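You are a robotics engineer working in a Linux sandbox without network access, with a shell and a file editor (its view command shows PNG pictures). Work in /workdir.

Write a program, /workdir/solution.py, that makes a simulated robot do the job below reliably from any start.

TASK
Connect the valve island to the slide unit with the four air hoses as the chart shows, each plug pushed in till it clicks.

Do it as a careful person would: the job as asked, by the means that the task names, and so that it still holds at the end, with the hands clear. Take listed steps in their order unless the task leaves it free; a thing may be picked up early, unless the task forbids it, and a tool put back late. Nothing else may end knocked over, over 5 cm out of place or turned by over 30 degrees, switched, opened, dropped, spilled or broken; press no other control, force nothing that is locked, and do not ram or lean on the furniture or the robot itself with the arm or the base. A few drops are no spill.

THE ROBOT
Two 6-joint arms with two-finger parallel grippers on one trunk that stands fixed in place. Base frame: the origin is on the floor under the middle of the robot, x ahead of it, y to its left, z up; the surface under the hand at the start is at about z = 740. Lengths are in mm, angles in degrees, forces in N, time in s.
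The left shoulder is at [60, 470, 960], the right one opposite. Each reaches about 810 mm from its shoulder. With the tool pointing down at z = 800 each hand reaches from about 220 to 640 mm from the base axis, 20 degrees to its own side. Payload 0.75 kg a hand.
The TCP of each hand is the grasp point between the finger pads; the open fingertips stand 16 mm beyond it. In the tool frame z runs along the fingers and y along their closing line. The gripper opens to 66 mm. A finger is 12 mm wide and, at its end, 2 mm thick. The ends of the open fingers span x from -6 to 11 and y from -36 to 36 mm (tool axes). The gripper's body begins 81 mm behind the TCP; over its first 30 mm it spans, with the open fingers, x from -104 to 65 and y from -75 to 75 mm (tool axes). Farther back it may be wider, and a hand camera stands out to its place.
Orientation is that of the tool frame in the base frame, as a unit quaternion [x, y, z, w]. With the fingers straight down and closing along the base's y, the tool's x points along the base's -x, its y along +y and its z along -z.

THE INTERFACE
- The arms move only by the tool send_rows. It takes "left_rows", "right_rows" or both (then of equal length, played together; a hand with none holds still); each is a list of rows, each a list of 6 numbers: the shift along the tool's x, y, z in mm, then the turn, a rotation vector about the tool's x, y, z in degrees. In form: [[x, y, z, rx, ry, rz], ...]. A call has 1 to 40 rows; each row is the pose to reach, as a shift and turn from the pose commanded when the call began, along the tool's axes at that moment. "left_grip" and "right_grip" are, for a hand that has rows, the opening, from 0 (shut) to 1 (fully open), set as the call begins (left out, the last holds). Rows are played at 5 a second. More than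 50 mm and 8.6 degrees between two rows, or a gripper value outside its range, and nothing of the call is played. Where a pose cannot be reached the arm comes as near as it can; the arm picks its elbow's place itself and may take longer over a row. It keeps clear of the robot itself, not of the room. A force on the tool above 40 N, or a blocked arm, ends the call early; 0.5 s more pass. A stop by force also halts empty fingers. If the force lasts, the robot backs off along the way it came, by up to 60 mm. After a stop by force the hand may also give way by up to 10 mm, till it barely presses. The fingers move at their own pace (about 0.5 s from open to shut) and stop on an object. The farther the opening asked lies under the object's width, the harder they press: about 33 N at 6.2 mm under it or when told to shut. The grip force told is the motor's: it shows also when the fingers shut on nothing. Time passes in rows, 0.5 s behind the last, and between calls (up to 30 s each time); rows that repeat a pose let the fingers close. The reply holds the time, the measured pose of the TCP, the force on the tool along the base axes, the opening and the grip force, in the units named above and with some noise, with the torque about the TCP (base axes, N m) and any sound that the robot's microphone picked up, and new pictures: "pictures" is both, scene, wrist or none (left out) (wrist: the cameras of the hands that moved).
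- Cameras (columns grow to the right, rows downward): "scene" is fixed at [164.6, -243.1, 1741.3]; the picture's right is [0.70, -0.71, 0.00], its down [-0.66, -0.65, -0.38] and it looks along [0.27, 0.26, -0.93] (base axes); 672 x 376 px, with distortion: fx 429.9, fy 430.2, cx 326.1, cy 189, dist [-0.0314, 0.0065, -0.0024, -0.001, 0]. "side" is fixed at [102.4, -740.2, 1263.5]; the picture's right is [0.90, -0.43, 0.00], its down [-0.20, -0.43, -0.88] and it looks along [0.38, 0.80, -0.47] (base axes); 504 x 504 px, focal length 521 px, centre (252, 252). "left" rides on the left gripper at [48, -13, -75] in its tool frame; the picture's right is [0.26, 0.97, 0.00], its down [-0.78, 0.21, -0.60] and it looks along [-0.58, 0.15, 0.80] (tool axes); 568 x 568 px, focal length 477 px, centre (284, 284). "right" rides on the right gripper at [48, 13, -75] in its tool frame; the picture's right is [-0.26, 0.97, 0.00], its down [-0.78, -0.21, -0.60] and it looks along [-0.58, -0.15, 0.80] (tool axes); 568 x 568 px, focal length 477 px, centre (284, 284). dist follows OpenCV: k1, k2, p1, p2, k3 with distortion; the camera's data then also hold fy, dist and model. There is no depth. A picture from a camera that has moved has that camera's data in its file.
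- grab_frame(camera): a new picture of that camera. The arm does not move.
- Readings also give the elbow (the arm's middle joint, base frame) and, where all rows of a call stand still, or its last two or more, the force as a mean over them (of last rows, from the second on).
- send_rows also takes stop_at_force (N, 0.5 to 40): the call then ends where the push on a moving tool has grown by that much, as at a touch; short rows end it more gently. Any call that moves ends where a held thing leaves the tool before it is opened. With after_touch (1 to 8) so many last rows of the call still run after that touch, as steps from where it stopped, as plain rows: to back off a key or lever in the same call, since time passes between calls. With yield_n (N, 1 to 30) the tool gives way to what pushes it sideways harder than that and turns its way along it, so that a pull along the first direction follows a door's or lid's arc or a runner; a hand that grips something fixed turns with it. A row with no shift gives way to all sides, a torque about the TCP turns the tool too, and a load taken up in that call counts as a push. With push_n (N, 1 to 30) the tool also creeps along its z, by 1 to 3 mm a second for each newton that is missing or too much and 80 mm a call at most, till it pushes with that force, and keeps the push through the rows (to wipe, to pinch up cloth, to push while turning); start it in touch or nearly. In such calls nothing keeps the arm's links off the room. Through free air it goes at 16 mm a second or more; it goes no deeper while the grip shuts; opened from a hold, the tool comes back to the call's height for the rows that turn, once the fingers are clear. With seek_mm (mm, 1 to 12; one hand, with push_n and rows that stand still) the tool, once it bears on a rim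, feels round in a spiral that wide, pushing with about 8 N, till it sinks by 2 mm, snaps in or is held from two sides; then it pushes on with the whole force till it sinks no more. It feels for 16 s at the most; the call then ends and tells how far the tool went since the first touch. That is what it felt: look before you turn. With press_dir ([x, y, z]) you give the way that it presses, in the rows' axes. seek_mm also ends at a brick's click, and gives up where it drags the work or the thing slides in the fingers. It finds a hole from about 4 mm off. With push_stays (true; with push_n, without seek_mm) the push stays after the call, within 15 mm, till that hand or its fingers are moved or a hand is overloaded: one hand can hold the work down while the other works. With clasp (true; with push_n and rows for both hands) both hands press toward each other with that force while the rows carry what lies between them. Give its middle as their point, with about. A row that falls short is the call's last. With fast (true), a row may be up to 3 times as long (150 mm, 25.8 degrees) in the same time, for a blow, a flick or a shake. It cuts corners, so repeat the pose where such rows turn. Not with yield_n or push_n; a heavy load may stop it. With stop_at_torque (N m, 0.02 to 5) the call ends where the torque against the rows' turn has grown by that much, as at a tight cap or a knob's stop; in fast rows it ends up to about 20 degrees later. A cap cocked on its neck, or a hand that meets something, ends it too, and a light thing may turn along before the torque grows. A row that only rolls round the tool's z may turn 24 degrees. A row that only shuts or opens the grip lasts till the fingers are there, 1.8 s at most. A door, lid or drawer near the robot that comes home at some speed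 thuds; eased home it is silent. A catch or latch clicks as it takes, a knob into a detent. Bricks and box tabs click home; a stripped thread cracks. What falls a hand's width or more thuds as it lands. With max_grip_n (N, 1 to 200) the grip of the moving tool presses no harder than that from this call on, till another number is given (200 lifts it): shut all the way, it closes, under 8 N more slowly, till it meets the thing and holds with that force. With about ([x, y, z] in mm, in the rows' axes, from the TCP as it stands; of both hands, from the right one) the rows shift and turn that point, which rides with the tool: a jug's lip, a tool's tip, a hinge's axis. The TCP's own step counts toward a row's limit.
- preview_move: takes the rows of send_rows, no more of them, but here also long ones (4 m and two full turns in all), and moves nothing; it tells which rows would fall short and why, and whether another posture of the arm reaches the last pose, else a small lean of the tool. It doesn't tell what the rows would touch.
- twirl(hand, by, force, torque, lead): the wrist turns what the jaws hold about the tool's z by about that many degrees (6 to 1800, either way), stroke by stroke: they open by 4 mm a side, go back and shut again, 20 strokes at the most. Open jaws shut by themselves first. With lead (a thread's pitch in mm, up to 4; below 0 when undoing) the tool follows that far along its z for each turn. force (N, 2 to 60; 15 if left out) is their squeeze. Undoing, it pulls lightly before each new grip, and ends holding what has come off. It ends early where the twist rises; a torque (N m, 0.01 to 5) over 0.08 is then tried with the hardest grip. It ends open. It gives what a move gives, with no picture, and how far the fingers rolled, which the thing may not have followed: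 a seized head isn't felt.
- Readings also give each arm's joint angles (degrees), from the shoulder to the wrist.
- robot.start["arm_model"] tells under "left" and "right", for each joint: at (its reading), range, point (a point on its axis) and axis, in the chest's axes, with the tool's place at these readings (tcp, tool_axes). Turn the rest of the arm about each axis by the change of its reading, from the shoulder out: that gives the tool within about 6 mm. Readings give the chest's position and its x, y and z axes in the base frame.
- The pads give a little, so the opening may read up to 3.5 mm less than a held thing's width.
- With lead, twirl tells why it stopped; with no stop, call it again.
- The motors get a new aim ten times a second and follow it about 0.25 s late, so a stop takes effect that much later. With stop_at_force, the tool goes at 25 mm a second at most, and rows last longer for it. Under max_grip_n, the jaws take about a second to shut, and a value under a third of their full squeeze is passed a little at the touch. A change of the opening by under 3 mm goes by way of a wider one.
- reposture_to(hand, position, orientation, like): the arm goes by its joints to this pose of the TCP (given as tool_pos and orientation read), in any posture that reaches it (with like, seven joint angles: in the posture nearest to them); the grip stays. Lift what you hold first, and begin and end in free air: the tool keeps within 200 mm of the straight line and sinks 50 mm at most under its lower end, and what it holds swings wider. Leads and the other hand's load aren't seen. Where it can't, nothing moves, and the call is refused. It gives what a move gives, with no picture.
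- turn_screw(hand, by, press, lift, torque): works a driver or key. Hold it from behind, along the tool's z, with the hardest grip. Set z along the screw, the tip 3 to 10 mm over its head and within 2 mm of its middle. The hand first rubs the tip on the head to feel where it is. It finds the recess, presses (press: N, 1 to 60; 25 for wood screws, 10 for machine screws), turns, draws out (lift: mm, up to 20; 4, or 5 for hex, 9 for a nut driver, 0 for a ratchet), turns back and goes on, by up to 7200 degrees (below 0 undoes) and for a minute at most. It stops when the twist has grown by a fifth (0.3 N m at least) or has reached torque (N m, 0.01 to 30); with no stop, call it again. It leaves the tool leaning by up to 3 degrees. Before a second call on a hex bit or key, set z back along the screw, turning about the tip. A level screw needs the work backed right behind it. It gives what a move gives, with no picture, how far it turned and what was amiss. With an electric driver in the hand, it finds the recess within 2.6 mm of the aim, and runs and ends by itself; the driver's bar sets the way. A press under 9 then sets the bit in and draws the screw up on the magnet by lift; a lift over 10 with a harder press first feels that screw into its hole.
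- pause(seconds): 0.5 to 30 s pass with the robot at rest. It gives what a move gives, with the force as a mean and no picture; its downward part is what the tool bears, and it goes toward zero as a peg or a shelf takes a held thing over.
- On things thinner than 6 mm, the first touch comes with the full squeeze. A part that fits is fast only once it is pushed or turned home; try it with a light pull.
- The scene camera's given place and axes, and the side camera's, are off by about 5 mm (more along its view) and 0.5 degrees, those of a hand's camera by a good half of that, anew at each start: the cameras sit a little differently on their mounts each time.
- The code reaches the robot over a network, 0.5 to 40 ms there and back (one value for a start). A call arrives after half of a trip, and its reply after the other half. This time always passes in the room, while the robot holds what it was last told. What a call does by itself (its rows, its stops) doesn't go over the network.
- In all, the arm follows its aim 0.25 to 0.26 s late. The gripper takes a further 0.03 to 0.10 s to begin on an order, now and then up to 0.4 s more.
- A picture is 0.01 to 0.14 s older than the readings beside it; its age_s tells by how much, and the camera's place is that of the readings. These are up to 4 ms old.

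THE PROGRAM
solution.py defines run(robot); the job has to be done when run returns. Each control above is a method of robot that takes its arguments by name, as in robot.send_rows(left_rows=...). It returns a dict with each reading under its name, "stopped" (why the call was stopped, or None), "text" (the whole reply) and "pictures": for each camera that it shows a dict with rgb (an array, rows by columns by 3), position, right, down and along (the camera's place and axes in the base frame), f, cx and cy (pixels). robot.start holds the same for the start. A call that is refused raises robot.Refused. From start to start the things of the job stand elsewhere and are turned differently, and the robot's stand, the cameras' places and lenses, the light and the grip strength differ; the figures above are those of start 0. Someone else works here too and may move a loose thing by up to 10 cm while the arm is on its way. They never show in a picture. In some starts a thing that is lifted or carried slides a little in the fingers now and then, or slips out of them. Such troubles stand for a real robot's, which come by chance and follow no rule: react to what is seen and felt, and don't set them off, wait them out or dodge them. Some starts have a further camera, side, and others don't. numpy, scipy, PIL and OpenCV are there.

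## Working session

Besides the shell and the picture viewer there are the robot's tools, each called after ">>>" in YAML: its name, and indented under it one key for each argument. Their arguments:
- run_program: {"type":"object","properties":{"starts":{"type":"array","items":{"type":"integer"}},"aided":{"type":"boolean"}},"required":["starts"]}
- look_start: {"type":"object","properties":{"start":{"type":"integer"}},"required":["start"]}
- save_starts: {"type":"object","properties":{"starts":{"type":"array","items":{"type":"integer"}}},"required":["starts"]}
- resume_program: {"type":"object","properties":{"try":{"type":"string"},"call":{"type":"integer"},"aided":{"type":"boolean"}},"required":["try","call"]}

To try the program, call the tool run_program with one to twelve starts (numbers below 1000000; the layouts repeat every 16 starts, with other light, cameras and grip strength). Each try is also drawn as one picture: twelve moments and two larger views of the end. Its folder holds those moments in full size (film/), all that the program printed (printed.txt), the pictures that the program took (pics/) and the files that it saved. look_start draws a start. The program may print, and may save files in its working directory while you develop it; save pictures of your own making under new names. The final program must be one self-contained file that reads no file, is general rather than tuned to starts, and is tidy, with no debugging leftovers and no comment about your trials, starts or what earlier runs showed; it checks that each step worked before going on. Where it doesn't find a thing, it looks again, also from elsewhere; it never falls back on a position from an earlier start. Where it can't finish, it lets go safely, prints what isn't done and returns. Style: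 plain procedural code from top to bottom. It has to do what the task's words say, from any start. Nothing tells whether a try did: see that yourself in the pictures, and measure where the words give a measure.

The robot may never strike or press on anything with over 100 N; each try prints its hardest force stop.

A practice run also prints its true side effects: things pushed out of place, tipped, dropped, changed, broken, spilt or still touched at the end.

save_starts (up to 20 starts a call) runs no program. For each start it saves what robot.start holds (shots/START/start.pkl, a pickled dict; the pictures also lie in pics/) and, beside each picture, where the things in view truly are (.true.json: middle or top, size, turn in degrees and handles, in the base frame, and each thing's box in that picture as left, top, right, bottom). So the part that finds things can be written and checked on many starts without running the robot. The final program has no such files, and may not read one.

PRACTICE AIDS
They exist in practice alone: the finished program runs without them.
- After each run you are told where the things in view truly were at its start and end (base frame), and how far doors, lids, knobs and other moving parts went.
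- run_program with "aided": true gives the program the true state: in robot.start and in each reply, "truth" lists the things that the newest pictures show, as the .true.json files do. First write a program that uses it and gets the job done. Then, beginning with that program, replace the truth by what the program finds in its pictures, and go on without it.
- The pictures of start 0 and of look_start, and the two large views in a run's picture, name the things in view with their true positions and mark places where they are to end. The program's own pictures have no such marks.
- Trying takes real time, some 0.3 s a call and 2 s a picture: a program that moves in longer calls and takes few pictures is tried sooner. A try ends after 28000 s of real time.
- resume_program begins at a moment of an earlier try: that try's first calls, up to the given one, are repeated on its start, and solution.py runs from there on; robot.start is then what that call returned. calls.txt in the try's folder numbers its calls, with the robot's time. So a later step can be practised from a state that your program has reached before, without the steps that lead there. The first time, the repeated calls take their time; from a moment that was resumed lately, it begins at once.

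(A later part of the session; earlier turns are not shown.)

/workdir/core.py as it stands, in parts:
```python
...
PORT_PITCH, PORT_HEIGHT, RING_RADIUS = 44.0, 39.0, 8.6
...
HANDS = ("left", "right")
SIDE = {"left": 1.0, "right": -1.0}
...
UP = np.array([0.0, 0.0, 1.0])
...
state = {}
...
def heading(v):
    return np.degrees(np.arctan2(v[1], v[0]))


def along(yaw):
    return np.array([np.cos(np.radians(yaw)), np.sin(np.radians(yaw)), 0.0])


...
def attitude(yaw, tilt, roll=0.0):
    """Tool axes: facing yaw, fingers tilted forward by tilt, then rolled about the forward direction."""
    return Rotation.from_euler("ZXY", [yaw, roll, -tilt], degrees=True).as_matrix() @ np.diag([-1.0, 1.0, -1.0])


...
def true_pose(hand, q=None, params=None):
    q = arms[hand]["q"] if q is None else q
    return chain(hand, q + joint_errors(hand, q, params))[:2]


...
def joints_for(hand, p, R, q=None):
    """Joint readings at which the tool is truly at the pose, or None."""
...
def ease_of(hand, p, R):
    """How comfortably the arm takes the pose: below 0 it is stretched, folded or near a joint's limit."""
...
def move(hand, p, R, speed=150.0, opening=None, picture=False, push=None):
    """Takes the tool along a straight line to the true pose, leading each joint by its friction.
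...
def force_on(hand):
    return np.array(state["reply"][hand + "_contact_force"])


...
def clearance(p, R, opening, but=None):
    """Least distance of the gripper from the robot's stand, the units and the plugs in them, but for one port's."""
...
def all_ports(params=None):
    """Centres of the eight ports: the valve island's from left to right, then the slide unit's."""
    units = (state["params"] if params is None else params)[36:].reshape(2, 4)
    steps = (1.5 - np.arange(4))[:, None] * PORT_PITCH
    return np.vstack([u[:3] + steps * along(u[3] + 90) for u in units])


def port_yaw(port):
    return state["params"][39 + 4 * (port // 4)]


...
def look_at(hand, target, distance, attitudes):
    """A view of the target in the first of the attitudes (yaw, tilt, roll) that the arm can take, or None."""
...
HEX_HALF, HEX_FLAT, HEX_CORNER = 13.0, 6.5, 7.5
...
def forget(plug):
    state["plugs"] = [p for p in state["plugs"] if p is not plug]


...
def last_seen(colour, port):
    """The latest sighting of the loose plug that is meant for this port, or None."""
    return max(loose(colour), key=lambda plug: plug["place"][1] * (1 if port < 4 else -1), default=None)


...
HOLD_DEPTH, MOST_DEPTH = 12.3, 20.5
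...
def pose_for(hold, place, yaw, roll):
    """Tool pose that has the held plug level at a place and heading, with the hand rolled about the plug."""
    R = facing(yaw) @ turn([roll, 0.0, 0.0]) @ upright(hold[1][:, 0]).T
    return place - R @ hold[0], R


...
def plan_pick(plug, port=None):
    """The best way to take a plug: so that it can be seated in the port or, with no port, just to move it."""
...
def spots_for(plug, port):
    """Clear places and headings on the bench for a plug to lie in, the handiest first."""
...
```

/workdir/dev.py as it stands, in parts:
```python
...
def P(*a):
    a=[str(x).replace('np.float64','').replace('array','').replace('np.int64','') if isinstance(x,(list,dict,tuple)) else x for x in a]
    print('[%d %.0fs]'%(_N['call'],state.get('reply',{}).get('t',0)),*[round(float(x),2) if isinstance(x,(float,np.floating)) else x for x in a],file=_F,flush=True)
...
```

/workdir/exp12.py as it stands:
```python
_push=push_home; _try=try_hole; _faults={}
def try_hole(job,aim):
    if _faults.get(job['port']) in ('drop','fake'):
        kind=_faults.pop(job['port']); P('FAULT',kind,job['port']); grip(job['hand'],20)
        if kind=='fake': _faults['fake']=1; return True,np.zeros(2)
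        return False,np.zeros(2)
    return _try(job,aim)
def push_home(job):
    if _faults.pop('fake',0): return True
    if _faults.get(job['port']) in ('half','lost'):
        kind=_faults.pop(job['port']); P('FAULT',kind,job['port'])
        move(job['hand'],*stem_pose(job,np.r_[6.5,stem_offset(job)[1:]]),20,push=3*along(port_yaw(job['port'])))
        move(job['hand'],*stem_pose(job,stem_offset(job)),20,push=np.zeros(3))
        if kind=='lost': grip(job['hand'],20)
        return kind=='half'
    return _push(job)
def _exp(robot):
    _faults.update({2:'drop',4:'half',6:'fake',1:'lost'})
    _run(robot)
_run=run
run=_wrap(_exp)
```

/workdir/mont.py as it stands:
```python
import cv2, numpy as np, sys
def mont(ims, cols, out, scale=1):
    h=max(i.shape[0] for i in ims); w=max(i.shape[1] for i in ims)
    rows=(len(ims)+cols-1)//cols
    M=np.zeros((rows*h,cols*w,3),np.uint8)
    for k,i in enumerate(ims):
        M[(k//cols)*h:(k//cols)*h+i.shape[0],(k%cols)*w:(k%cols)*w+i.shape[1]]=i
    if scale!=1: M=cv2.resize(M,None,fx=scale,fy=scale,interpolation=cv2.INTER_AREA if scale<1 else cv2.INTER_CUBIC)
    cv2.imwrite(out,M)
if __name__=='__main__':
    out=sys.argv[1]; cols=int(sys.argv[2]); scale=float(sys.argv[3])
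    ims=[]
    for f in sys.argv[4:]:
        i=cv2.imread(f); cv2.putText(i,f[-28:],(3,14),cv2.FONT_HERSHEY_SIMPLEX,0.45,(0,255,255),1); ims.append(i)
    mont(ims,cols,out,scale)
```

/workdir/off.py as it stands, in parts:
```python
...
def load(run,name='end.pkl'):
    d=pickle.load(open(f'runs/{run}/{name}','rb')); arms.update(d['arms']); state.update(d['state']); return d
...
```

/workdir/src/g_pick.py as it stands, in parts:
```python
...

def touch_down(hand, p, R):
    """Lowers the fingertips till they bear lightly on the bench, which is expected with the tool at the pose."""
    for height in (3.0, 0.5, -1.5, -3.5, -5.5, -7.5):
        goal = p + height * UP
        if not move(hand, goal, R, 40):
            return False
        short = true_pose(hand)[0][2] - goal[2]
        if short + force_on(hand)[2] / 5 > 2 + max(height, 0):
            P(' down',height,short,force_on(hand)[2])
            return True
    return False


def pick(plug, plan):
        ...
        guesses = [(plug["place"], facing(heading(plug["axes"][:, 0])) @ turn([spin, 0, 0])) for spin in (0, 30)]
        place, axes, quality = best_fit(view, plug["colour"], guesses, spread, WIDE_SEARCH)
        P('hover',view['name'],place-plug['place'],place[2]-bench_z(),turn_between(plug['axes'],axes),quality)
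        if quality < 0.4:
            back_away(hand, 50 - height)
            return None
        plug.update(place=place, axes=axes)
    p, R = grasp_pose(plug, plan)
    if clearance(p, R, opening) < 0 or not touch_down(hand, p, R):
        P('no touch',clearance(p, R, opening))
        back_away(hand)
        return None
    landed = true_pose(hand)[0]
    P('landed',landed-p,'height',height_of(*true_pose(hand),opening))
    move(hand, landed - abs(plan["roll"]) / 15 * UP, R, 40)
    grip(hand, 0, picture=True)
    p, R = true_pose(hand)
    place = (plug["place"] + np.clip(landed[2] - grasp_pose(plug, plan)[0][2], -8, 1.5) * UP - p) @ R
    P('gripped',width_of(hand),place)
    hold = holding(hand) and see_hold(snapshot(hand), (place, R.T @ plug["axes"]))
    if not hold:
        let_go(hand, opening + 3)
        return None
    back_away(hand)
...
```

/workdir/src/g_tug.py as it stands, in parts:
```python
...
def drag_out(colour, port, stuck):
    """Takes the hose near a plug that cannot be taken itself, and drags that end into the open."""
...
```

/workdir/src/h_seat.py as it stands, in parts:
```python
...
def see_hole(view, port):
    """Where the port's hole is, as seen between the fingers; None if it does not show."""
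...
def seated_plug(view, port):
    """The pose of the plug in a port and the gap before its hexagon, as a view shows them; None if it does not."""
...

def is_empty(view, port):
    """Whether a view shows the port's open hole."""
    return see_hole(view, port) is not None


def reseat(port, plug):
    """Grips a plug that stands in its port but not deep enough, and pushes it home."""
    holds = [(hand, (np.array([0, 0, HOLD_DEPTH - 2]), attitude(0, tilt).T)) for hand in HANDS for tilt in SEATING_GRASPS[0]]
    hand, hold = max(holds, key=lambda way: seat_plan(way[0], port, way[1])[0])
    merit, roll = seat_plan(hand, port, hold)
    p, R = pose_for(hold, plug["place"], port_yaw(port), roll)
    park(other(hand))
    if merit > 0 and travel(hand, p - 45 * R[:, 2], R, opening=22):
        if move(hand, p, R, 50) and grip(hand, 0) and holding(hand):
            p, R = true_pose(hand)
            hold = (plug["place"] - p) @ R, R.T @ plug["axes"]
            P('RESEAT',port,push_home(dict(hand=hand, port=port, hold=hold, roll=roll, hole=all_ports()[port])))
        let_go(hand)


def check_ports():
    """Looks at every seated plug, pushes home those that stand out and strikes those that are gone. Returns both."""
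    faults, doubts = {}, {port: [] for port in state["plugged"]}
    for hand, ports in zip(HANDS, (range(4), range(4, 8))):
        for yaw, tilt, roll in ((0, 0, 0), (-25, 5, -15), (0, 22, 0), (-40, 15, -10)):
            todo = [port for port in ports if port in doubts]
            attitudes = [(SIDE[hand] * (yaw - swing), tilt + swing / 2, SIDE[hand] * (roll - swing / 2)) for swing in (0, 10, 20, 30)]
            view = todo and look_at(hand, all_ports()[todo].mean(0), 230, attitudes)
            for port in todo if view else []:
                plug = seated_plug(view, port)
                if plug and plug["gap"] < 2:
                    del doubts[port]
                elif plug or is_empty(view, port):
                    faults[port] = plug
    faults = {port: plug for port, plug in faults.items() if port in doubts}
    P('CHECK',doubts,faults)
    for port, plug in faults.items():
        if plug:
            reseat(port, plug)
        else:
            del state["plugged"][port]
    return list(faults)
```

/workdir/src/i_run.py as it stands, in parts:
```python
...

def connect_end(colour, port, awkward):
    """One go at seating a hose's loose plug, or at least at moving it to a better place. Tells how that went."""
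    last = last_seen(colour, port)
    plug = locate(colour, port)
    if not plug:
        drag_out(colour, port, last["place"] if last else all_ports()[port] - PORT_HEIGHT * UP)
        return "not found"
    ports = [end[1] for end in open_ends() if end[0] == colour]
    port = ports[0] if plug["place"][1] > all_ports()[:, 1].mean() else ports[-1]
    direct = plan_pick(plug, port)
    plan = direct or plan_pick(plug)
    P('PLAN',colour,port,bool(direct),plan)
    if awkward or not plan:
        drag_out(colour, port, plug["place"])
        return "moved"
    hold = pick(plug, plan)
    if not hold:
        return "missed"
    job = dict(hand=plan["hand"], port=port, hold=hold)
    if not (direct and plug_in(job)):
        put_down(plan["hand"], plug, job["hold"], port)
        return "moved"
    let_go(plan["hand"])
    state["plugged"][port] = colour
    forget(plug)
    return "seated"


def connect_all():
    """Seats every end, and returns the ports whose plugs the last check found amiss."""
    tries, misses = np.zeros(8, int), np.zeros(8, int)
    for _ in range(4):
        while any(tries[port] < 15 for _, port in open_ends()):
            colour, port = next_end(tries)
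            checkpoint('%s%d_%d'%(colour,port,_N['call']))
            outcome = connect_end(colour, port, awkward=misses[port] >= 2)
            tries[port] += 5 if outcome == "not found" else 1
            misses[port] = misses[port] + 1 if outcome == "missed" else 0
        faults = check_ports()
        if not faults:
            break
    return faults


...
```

```bash
cd /workdir && sed -i "s/elif 'no touch' in l or/elif 'FAULT' in l or 'no touch' in l or/" summ.py; python3 summ.py 025 -v; cat runs/025_*/printed.txt
```

```text
025_start82  |@37 r2 r t35 r-20 [47 169s] FAULT drop 2 |@55 r2 r t30 r0 OK0 |@83 g3 r t30 r0 OK0 |@109 g5 r t25 r0 OK0 |@133 r4 r t25 r0 [149 411s] FAULT half 4 OK0 |@155 y1 l t30 r0 [171 464s] FAULT lost 1 |@180 y1 NOPLAN DRAG |@192 y1 NOPLAN DRAG |@204 y1 NOPLAN DRAG |@216 y1 NOPLAN DRAG |@227 y6 r t25 r-10 [237 639s] FAULT fake 6 OK0 |@241 b7 r t25 r0 OK0 |@268 b0 l t25 r-10 OK0 |@293 y1 NOPLAN DRAG |@304 y1 NOPLAN DRAG ? |@335 y1 r t30 r0 OK0 |[367 959s] CHECK {4: [], 6: []} {4: {'place': ([ 511.11, -265.62,  777.52]), 'axes': ([[ 1.  , -0.01,  0.  ], [376 979s] RESEAT 4 True |@379 y6 r t25 r0 OK0 |[408 1059s] CHECK {} {} |END@409 8
025_start87  |@35 r2 r t35 r-20 [46 165s] FAULT drop 2 |@54 r2 r t35 r0 OK0 |@81 b7 r t25 r0 OK0 |@107 g3 r t30 r-10 OK0 |@131 g5 r t25 r0 OK0 |@156 r4 r t30 r0 [174 466s] FAULT half 4 OK0 |@180 y1 l t30 r0 [195 517s] FAULT lost 1 |@204 y1 NOPLAN DRAG |@216 y1 NOPLAN DRAG |@227 y1 NOPLAN DRAG |@243 y1 NOPLAN DRAG |@258 y6 r t25 r0 [267 703s] FAULT fake 6 OK0 |@272 b0 l t30 r0 OK1 |@304 y1 NOPLAN DRAG |@315 y1 NOPLAN DRAG |@328 y1 NOPLAN DRAG |@340 y1 NOPLAN DRAG |@352 y1 NOPLAN DRAG |@364 y1 NOPLAN DRAG |@377 y1 NOPLAN DRAG |@389 y1 NOPLAN DRAG |@401 y1 NOPLAN DRAG |@413 y1 NOPLAN DRAG |[428 1136s] CHECK {4: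 [], 6: []} {4: {'place': ([ 553.48, -222.77,  777.75]), 'axes': ([[ 1.  ,  0.01,  0.  ], [438 1154s] RESEAT 4 True |@442 y1 NOPLAN DRAG |@454 y1 NOPLAN DRAG |@466 y1 NOPLAN DRAG |@478 y1 NOPLAN DRAG |@490 y1 NOPLAN DRAG |@506 y1 NOPLAN DRAG STOP@515( the force on the tool passed its limit ) |@519 y1 NOPLAN DRAG |@531 y1 NOPLAN DRAG |@543 y1 NOPLAN DRAG |@555 y1 NOPLAN DRAG ? |@579 y1 l t30 r0 OK0 |@604 y6 r t30 r0 OK0 |[631 1649s] CHECK {} {} |END@632 8
```

```bash
cd /workdir && sed -n '/^\[506 /,/^\[519 /p' runs/025_start87/out.txt | cut -c1-220; sed -n '/^\[204 /,/^\[216 /p' runs/025_start87/out.txt | cut -c1-200; python3 mont.py v/a.png 3 0.8 runs/025_start87/snap/{0204_l,0506_l,0519_l}.png
```

```text
[506 1342s] locate yellow [573.09 -15.85 745.39] 0506_l [(([571.76, -14.79, 745.38]), 2, False)]
[506 1342s] PLAN yellow 1 False None
[508 1347s] DRAG yellow 1 [571.76 -14.79 745.38] 62 ('right', ([508.63,  -6.35, 756.48]), ([ 0.5 ,  0.05, -0.87]), ([-138.56,   80.  ,    0.  ]))
[513 1361s]  down -1.5 1.68 6.2
[515 1363s] STOPPED stopped in row 1 (right hand): the force on the tool passed its limit at 40 N (the readings are from after the stop); the commanded pose is now the measured one
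[515 1363s] TEXT ['stopped in row 1 (right hand): the force on the tool passed its limit at 40 N (the readings are from after the stop); the commanded pose is now the measured one']
[517 1367s] CHECKPOINT yellow6_517 517
[519 1375s] locate yellow [571.76 -14.79 745.38] 0519_l [(([572.95, -15.69, 745.41]), 0, False)]
[204 535s] locate yellow [511.57   5.22 745.38] 0204_l [(([579.98,  -6.63, 745.39]), -2, False)]
[204 535s] PLAN yellow 1 False None
[206 540s] DRAG yellow 1 [579.98  -6.63 745.39] 58 ('right', ([504.84,  -7.93, 756.48]), ([ 0.48,  0.13, -0.87]), ([-138.56,   80.  ,    0.  ]))
[211 554s]  down -1.5 2.01 0.8
[214 560s] CHECKPOINT yellow1_214 214
[216 568s] locate yellow [579.98  -6.63 745.39] 0216_l [(([574.75, -15.58, 745.38]), -1, False)]
```

View /workdir/v/a.png

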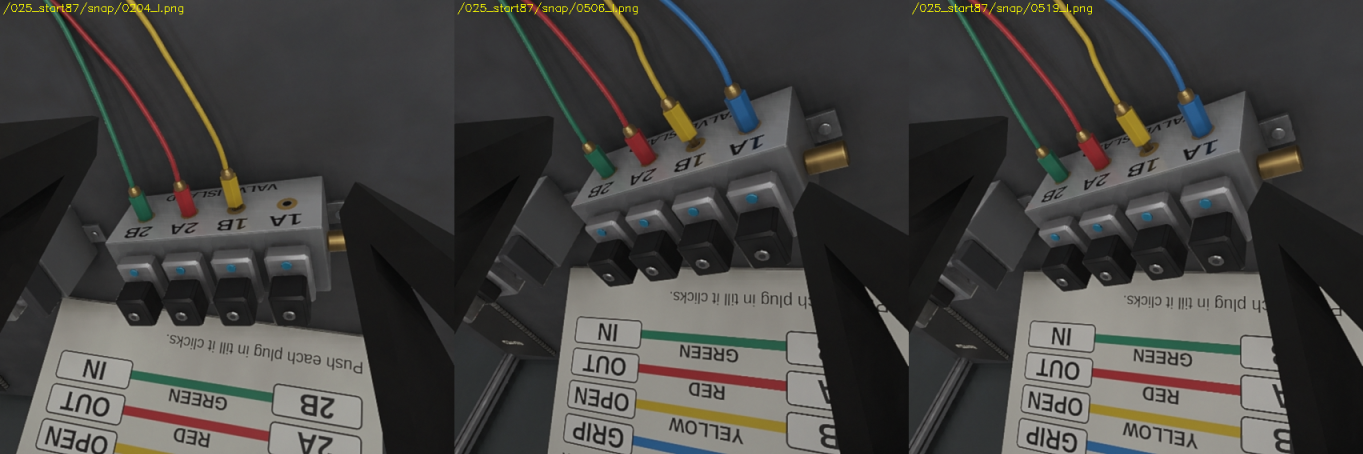

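```bash
cd /workdir && python3 - <<'E'
def sub(f,a,b):
    s=open('/workdir/src/'+f).read(); assert s.count(a)==1,(f,a,s.count(a)); open('/workdir/src/'+f,'w').write(s.replace(a,b))
s=open('src/h_seat.py').read()
a=s.index('def is_empty'); b=s.index('def reseat'); s=s[:a]+s[b:]
a=s.index('def check_ports')
s=s[:a]+'''def look_at_ports(ports, yaw, tilt, roll):
    """A view of some of one unit's ports by the arm on its side, leaned outward as far as its reach needs."""
    hand = HANDS[ports[0] // 4]
    attitudes = [(SIDE[hand] * (yaw - lean), tilt + lean / 2, SIDE[hand] * (roll - lean / 2))
                 for lean in (0, 10, 20, 30)]
    return look_at(hand, all_ports()[ports].mean(0), 230, attitudes)


def check_ports(ports, clicked):
    """Looks at the plugs in these ports, pushes home those that stand out and strikes those that are gone.

    Returns the ports that were amiss. A plug that cannot be made out is trusted only if it has clicked.
    """
    unsure, faults = set(ports), {} if clicked else dict.fromkeys(ports)
    for index, angles in product((0, 1), ((0, 0, 0), (-25, 5, -15), (0, 22, 0), (-40, 15, -10))):
        todo = sorted(port for port in unsure if port // 4 == index)
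        view = todo and look_at_ports(todo, *angles)
        for port in todo if view else []:
            empty = see_hole(view, port) is not None
            plug = None if empty else seated_plug(view, port)
            if empty or plug:
                faults[port] = plug
            if plug and plug["gap"] < 2:
                del faults[port]
                unsure.remove(port)
            elif empty:
                unsure.remove(port)
    P('CHECK',unsure,{k:v and v['gap'] for k,v in faults.items()})
    for port, plug in faults.items():
        if plug:
            reseat(port, plug)
        else:
            del state["plugged"][port]
    return list(faults)
'''
open('src/h_seat.py','w').write(s)
sub('i_run.py','''def connect_end(''','''def free_plug(colour, port, sighting):
    """Deals with a plug that cannot be taken: it may stand half in its port, else it is dragged into the open."""
    state["plugged"][port] = colour
    check_ports([port], clicked=False)
    if port in state["plugged"]:
        forget(sighting)
    else:
        drag_out(colour, port, sighting["place"] if sighting else all_ports()[port] - PORT_HEIGHT * UP)


def connect_end(''')
sub('i_run.py','''        drag_out(colour, port, last["place"] if last else all_ports()[port] - PORT_HEIGHT * UP)
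''','''        free_plug(colour, port, last)
''')
sub('i_run.py','''        drag_out(colour, port, plug["place"])
''','''        free_plug(colour, port, plug)
''')
sub('i_run.py','faults = check_ports()','faults = check_ports(list(state["plugged"]), clicked=True)')
sub('g_pick.py','''            P(' down',height,short,force_on(hand)[2])
            return True
''','''            P(' down',height,short,force_on(hand)[2])
            return move(hand, true_pose(hand)[0] - sink * UP, R, 40)
''')
sub('g_pick.py','''def touch_down(hand, p, R):
    """Lowers the fingertips till they bear lightly on the bench, which is expected with the tool at the pose."""''','''def touch_down(hand, p, R, sink):
    """Lowers the fingertips to the bench, which is expected with the tool at the pose, and leaves them aimed
    a little into it."""''')
sub('g_pick.py','not touch_down(hand, p, R):','not touch_down(hand, p, R, abs(plan["roll"]) / 15):')
sub('g_pick.py','''    move(hand, landed - abs(plan["roll"]) / 15 * UP, R, 40)
''','')
sub('g_tug.py','touch_down(hand, p, R)','touch_down(hand, p, R, 0)')
E
./build.sh exp12.py
```

```text
(no output)
```

>>> run_program:
  starts: [87,89,91]
  aided: true

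```text
start 87: the program ran to its end; ended at 811 s after 325 calls; force stops 0; side effects: none; picture: runs/026_start87/film.png
truly, at the start (base frame, mm): blue air hose middle [373.0, -28.0, 743.0]; blue plug middle [393.0, 268.0, 746.0], turned 177.0 degrees; blue plug middle [352.0, -325.0, 746.0], turned 173.0 degrees; yellow air hose middle [323.0, -95.0, 743.0]; yellow plug middle [325.0, 202.0, 746.0], turned 175.0 degrees; yellow plug middle [321.0, -393.0, 746.0], turned 176.0 degrees; red air hose middle [534.0, -206.0, 743.0]; red plug middle [471.0, 85.0, 746.0], turned -178.0 degrees; red plug middle [602.0, -496.0, 746.0], turned -174.0 degrees; green air hose middle [382.0, -156.0, 743.0]; green plug middle [351.0, 137.0, 747.0], turned -73.0 degrees; green plug middle [386.0, -453.0, 746.0], turned 165.0 degrees
truly, at the end (base frame, mm): blue air hose middle [448.0, -150.0, 759.0]; blue plug middle [567.0, 51.0, 780.0], turned -90.0 degrees; blue plug middle [567.0, -351.0, 780.0], turned -90.0 degrees; yellow air hose middle [429.0, -145.0, 760.0]; yellow plug middle [567.0, 7.0, 780.0], turned -89.0 degrees; yellow plug middle [567.0, -307.0, 780.0], turned -90.0 degrees; red air hose middle [422.0, -159.0, 754.0]; red plug middle [567.0, -37.0, 779.0], turned 83.0 degrees; red plug middle [567.0, -219.0, 779.0], turned 171.0 degrees; green air hose middle [420.0, -180.0, 755.0]; green plug middle [567.0, -81.0, 780.0], turned 89.0 degrees; green plug middle [567.0, -263.0, 780.0], turned 118.0 degrees

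start 89: the program ran to its end; ended at 1415 s after 477 calls; force stops 0; side effects: none; picture: runs/026_start89/film.png
truly, at the start (base frame, mm): blue air hose middle [353.0, -284.0, 743.0]; blue plug middle [346.0, 14.0, 746.0], turned 178.0 degrees; blue plug middle [361.0, -581.0, 746.0], turned 178.0 degrees; yellow air hose middle [284.0, -313.0, 743.0]; yellow plug middle [250.0, -17.0, 746.0], turned -177.0 degrees; yellow plug middle [318.0, -608.0, 746.0], turned -177.0 degrees; red air hose middle [334.0, -132.0, 743.0]; red plug middle [326.0, 165.0, 746.0], turned 178.0 degrees; red plug middle [343.0, -429.0, 746.0], turned 178.0 degrees; green air hose middle [384.0, -152.0, 743.0]; green plug middle [362.0, 145.0, 746.0], turned -180.0 degrees; green plug middle [406.0, -448.0, 746.0], turned -179.0 degrees
truly, at the end (base frame, mm): blue air hose middle [357.0, -210.0, 751.0]; blue plug middle [467.0, 1.0, 780.0], turned 88.0 degrees; blue plug middle [467.0, -401.0, 780.0], turned 172.0 degrees; yellow air hose middle [287.0, -189.0, 750.0]; yellow plug middle [467.0, -43.0, 780.0], turned -89.0 degrees; yellow plug middle [369.0, -369.0, 747.0], turned -8.0 degrees; red air hose middle [317.0, -170.0, 757.0]; red plug middle [467.0, -87.0, 780.0], turned 91.0 degrees; red plug middle [467.0, -269.0, 779.0], turned -152.0 degrees; green air hose middle [317.0, -214.0, 756.0]; green plug middle [467.0, -131.0, 780.0], turned 88.0 degrees; green plug middle [467.0, -313.0, 780.0], turned 92.0 degrees
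Not done: the yellow hose is not seated in OPEN.

start 91: the program ran to its end; ended at 911 s after 362 calls; force stops 0; side effects: none; picture: runs/026_start91/film.png
truly, at the start (base frame, mm): blue air hose middle [520.0, -189.0, 743.0]; blue plug middle [506.0, 108.0, 746.0], turned -177.0 degrees; blue plug middle [536.0, -485.0, 746.0], turned -174.0 degrees; yellow air hose middle [369.0, -80.0, 743.0]; yellow plug middle [419.0, 213.0, 746.0], turned 167.0 degrees; yellow plug middle [321.0, -373.0, 746.0], turned 167.0 degrees; red air hose middle [500.0, -30.0, 743.0]; red plug middle [475.0, 265.0, 746.0], turned -178.0 degrees; red plug middle [550.0, -322.0, 746.0], turned -176.0 degrees; green air hose middle [441.0, -240.0, 743.0]; green plug middle [452.0, 57.0, 746.0], turned 174.0 degrees; green plug middle [430.0, -537.0, 746.0], turned 174.0 degrees
truly, at the end (base frame, mm): blue air hose middle [455.0, -147.0, 753.0]; blue plug middle [567.0, 51.0, 780.0], turned 89.0 degrees; blue plug middle [567.0, -351.0, 780.0], turned 90.0 degrees; yellow air hose middle [430.0, -151.0, 756.0]; yellow plug middle [567.0, 7.0, 780.0], turned -89.0 degrees; yellow plug middle [567.0, -307.0, 780.0], turned 86.0 degrees; red air hose middle [493.0, -43.0, 760.0]; red plug middle [567.0, -37.0, 780.0], turned 90.0 degrees; red plug middle [567.0, -219.0, 779.0], turned 96.0 degrees; green air hose middle [447.0, -196.0, 757.0]; green plug middle [567.0, -81.0, 780.0], turned -52.0 degrees; green plug middle [567.0, -264.0, 780.0], turned 97.0 degrees
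```

```bash
cd /workdir && python3 summ.py 026; cat runs/026_*/printed.txt
```

```text
026_start87  |@35 r2 r t35 r-20 [46 166s] FAULT drop 2 |@160 r4 r t30 r0 [177 470s] FAULT half 4 OK0 |@183 y1 l t30 r0 [207 539s] FAULT lost 1 |@216 y1 NOPLAN |[219 567s] CHECK {1} {1: (8.553748563161506)} [229 588s] RESEAT 1 True |@233 y6 r t25 r0 [243 625s] FAULT fake 6 OK0 |@248 b0 l t30 r0 OK1 |[284 718s] CHECK {4} {4: (6.1563734701381065), 6: None} [292 734s] RESEAT 4 True |[324 807s] CHECK set() {} |END@325 8
026_start89  |@62 y1 r t25 r10 [80 246s] FAULT lost 1 |@90 y1 NOPLAN |[94 281s] CHECK {1} {1: (6.312949343015088)} [103 302s] RESEAT 1 True |@107 g3 l t30 r0 RELOC PUT |@147 r2 l t30 r0 [157 442s] FAULT drop 2 |@164 r2 r t35 r0 S16.7 S16.5 S16.54 OK0 |@190 y6 r t25 r0 [200 548s] FAULT fake 6 OK0 |@204 r4 r t30 r0 [221 600s] FAULT half 4 OK0 |[287 767s] CHECK {4} {4: (7.941134484160468), 6: None} [297 789s] RESEAT 4 True |@300 y6 r t30 r0 RELOC |@312 y6 r t30 r0 RELOC |@324 y6 r t30 r-10 RELOC |@336 y6 r t0 r0 RELOC |@349 y6 r t0 r0 RELOC |@362 y6 r t0 r0 RELOC |@375 y6 r t0 r0 RELOC |@388 y6 r t0 r0 RELOC |@401 y6 r t20 r-10 RELOC |@413 y6 r t0 r0 RELOC |@425 y6 r t0 r0 RELOC |@437 y6 r t20 r-10 RELOC |@449 y6 r t0 r0 RELOC |@461 y6 r t0 r0 RELOC |[476 1412s] CHECK set() {} |END@477 7
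026_start91  |@34 r4 r t30 r25 RELOC PUT |@47 r4 r t30 r0 [63 204s] FAULT half 4 OK0 |@95 y6 r t25 r0 [105 308s] FAULT fake 6 OK0 |@135 r2 l t35 r0 [145 405s] FAULT drop 2 |@152 r2 NOPLAN |[153 425s] CHECK set() {2: None} DRAG ? |@234 y1 l t30 r0 [258 662s] FAULT lost 1 |@267 y1 NOPLAN |[270 690s] CHECK {1} {1: (5.635931604025547)} [279 709s] RESEAT 1 True |[313 799s] CHECK {4} {4: (6.930632142721329), 6: None} [322 818s] RESEAT 4 True |@325 y6 r t40 r0 OK1 |[361 907s] CHECK set() {} |END@362 8
Not done: the yellow hose is not seated in OPEN.
```

```bash
cd /workdir && cat src/*.py > core.py && cat > t29.py <<'E'
from off import *
load('026_start89'); print(state['plugged'],all_ports()[6])
port=6
for hand in HANDS:
  for tilt in (5,10,15,20,25,30,35,40):
    hold=(np.array([0,0,HOLD_DEPTH]),attitude(0,tilt).T); o=[]
    for roll in -SIDE[hand]*np.array([-10,0,10,20,30]):
        f=along(port_yaw(port)); p,R=pose_for(hold,all_ports()[port]-HEX_HALF*f,port_yaw(port),roll)
        o.append('%5.2f %5.2f %5.1f |'%(ease_of(hand,p+3*f,R),ease_of(hand,p-50*f,R),clearance(p,R,18,but=port)))
    print(hand,tilt,*o)
p,R=pose_for((np.array([0,0,HOLD_DEPTH]),attitude(0,25).T),all_ports()[port]-HEX_HALF*f,port_yaw(port),0)
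print(joints_for('right',p,R),joints_for('right',p-50*f,R))
pl=last_seen('yellow',6); print(pl['place'],heading(pl['axes'][:,0]),plan_pick(pl,6))
sp=spots_for(pl,6); print(len(sp),sp[:3])
E
python3 t29.py; sed -n '/^\[300 /,/^\[324 /p' runs/026_start89/out.txt | cut -c1-170
```

```text
{5: 'green', 1: 'yellow', 3: 'green', 2: 'red', 4: 'red', 7: 'blue', 0: 'blue'} [ 478.23 -355.34  781.58]
left 5 -13.96 -13.15  -6.6 | -12.63 -11.79  -4.3 | -11.30 -10.43  -9.4 | -10.02 -9.11  -9.4 | -8.82 -7.88 -12.0 |
left 10 -13.65 -12.88 -11.8 | -12.32 -11.52 -11.8 | -11.00 -10.17 -11.8 | -9.72 -8.85 -11.8 | -8.53 -7.63 -11.8 |
left 15 -13.35 -12.61  -9.6 | -12.03 -11.27  -8.0 | -10.72 -9.93 -12.0 | -9.46 -8.63 -12.0 | -8.28 -7.42 -12.0 |
left 20 -13.05 -12.34  -3.2 | -11.76 -11.03  -2.6 | -10.48 -9.72  -7.8 | -9.24 -8.45 -11.1 | -8.08 -7.27 -11.1 |
left 25 -12.76 -12.09  -0.1 | -11.51 -10.82   1.7 | -10.26 -9.54  -1.1 | -9.06 -8.31  -9.3 | -7.94 -7.17  -9.3 |
left 30 -12.48 -11.85   4.8 | -11.28 -10.62   8.7 | -10.08 -9.40   2.6 | -8.92 -8.22  -3.5 | -7.85 -7.12  -4.0 |
left 35 -12.22 -11.62   7.3 | -11.07 -10.45   8.6 | -9.93 -9.29   7.3 | -8.84 -8.17   2.0 | -7.82 -7.13   0.1 |
left 40 -11.97 -11.40   5.7 | -10.89 -10.31   8.5 | -9.82 -9.22   5.7 | -8.80 -8.17   2.9 | -7.85 -7.20  -1.3 |
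right 5  2.75  2.34  -9.4 |  2.29  1.82  -4.3 |  2.06  1.58  -6.6 |  2.14  1.69  -6.6 |  2.49  2.13 -12.0 |
right 10  2.23  1.86 -11.8 |  1.70  1.26 -11.8 |  1.44  0.97 -11.8 |  1.56  1.15 -10.9 |  2.00  1.70  -7.9 |
right 15  1.72  1.42 -12.0 |  1.10  0.70  -8.0 |  0.81  0.34  -9.6 |  0.99  0.63  -8.9 |  1.55  1.34  -3.5 |
right 20  1.26  1.04  -7.8 |  0.53  0.18  -2.6 |  0.15 -0.31  -3.2 |  0.46  0.19  -3.9 |  1.19  0.88  -0.8 |
right 25  0.89  0.79  -1.1 |  0.01 -0.20   1.7 | -0.51 -0.96  -0.1 |  0.05 -0.02  -0.8 |  0.69  0.14  -1.2 |
right 30  0.68  0.73   2.6 | -0.28 -0.19   8.7 | -1.28 -1.71   4.8 | -0.16 -1.07   2.9 | -0.09 -0.60  -0.1 |
right 35  0.70  0.60   7.3 | -0.11 -0.41   8.6 | -1.93 -2.43   7.3 | -1.39 -3.01   2.0 | -0.84 -1.25   0.1 |
right 40  0.18  0.01   5.7 | -0.79 -0.93   8.5 | -2.65 -3.19   5.7 | -3.12 -0.07   2.9 | -1.45 -0.20  -1.3 |
[ 19.01  21.07 123.97 -33.88  13.94  50.36] [ 22.32  15.73 134.27 -52.01  11.62  71.81]
[ 364.38 -362.51  749.11] -4.282837515670388 None
280 [(array([ 332.28, -362.51,  749.11]), np.float64(-4.282837515670388)), (array([ 332.28, -462.51,  749.11]), np.float64(-4.282837515670388)), (array([ 297.28, -462.51,  749.11]), np.float64(-4.282837515670388))]
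[300 798s] locate yellow [ 429.6  -374.16  749.09] 0300_r [(([ 429.06, -370.58,  749.09]), -22, False)]
[300 798s] PLAN yellow 6 False {'hand': 'right', 'tilt': 30, 'twist': 0, 'roll': 0, 'opening': 21.0, 'merit': (2.465941892450715)}
[301 803s] hover 0301_r [-0.71  0.09 -0.12] 6.36 [ 1.79 -0.4  -0.19] 0.97
[302 805s] hover 0302_r [-0.19  0.21 -0.09] 6.28 [ 0.18 -0.13  0.03] 0.95
[305 811s]  down -1.5 1.33 11.3
[306 812s] landed [ 0.16 -0.39  0.44] height 0.42
[307 814s] gripped 13.5 [ 0.4  -0.   13.26]
[307 814s]  hold 0307_r [ 0.08  0.32 13.89] tilt 29.02 tip [-21.78   0.24  26.02] w 13.5 change [ 0.59  0.32 -0.38 -0.71 -0.98 -0.2 ] score 23.8
[311 833s] CHECKPOINT yellow6_311 311
[312 837s] locate yellow [ 408.03 -361.39  749.11] 0312_r [(([ 410.  , -363.01,  749.08]), -17, False)]
[312 837s] PLAN yellow 6 False {'hand': 'right', 'tilt': 30, 'twist': 0, 'roll': 0, 'opening': 21.0, 'merit': (2.4505756050606555)}
[313 843s] hover 0313_r [-1.42  0.59 -0.14] 6.34 [ 1.03  0.22 -0.03] 0.97
[314 845s] hover 0314_r [ 0.05 -0.16 -0.07] 6.26 [ 0.16 -0.33 -0.12] 0.95
[317 850s]  down -1.5 1.25 9.2
[318 852s] landed [-0.29  0.51 -0.09] height -0.12
[319 854s] gripped 13.5 [-0.72 -0.63 13.27]
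[319 854s]  hold 0319_r [-1.63  0.21 13.73] tilt 29.47 tip [-23.4    0.24  26.03] w 13.5 change [ 1.02  0.21  0.07 -3.31 -0.74  0.06] score 23.52
[323 872s] CHECKPOINT yellow6_323 323
[324 876s] locate yellow [ 388.18 -356.71  749.11] 0324_r [(([ 388.28, -360.11,  749.08]), -11, False)]
```

```bash
cd /workdir; ls; cat build.sh; wc -l src/*.py; cat t29.py
```

```text
__pycache__
ba.py
build.sh
core.py
dev.py
exp1.py
exp10.py
exp11.py
exp12.py
exp2.py
exp3.py
exp4.py
exp5.py
exp6.py
exp7.py
exp8.py
exp9.py
full.py
hf.py
kin0.py
mont.py
o.txt
off.py
pics
runs
sfm.py
shots
solution.py
src
src_v1
start0
summ.py
t1.py
t10.py
t11.py
t12.py
t13.py
t14.py
t15.py
t16.py
t17.py
t18.py
t19.py
t2.py
t20.py
t21.py
t22.py
t23.py
t24.py
t25.py
t26.py
t27.py
t28.py
t29.py
t3.py
t4.py
t5.py
t6.py
t7.py
t8.py
t9.py
v
vis0.py
#!/bin/bash
cd /workdir; cat src/*.py > core.py
if [ "$1" = final ]; then grep -vE '^\s*(P|checkpoint)\(' core.py > solution.py; else cat core.py dev.py $1 > solution.py; fi
python3 -m py_compile solution.py
   57 src/a_head.py
   95 src/b_kin.py
  257 src/c_move.py
  274 src/d_cal.py
  165 src/e_plug.py
   69 src/f_scan.py
   81 src/f_tool.py
  167 src/g_pick.py
   79 src/g_tug.py
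  168 src/h_seat.py
   96 src/i_run.py
 1508 total
from off import *
load('026_start89'); print(state['plugged'],all_ports()[6])
port=6
for hand in HANDS:
  for tilt in (5,10,15,20,25,30,35,40):
    hold=(np.array([0,0,HOLD_DEPTH]),attitude(0,tilt).T); o=[]
    for roll in -SIDE[hand]*np.array([-10,0,10,20,30]):
        f=along(port_yaw(port)); p,R=pose_for(hold,all_ports()[port]-HEX_HALF*f,port_yaw(port),roll)
        o.append('%5.2f %5.2f %5.1f |'%(ease_of(hand,p+3*f,R),ease_of(hand,p-50*f,R),clearance(p,R,18,but=port)))
    print(hand,tilt,*o)
p,R=pose_for((np.array([0,0,HOLD_DEPTH]),attitude(0,25).T),all_ports()[port]-HEX_HALF*f,port_yaw(port),0)
print(joints_for('right',p,R),joints_for('right',p-50*f,R))
pl=last_seen('yellow',6); print(pl['place'],heading(pl['axes'][:,0]),plan_pick(pl,6))
sp=spots_for(pl,6); print(len(sp),sp[:3])
```

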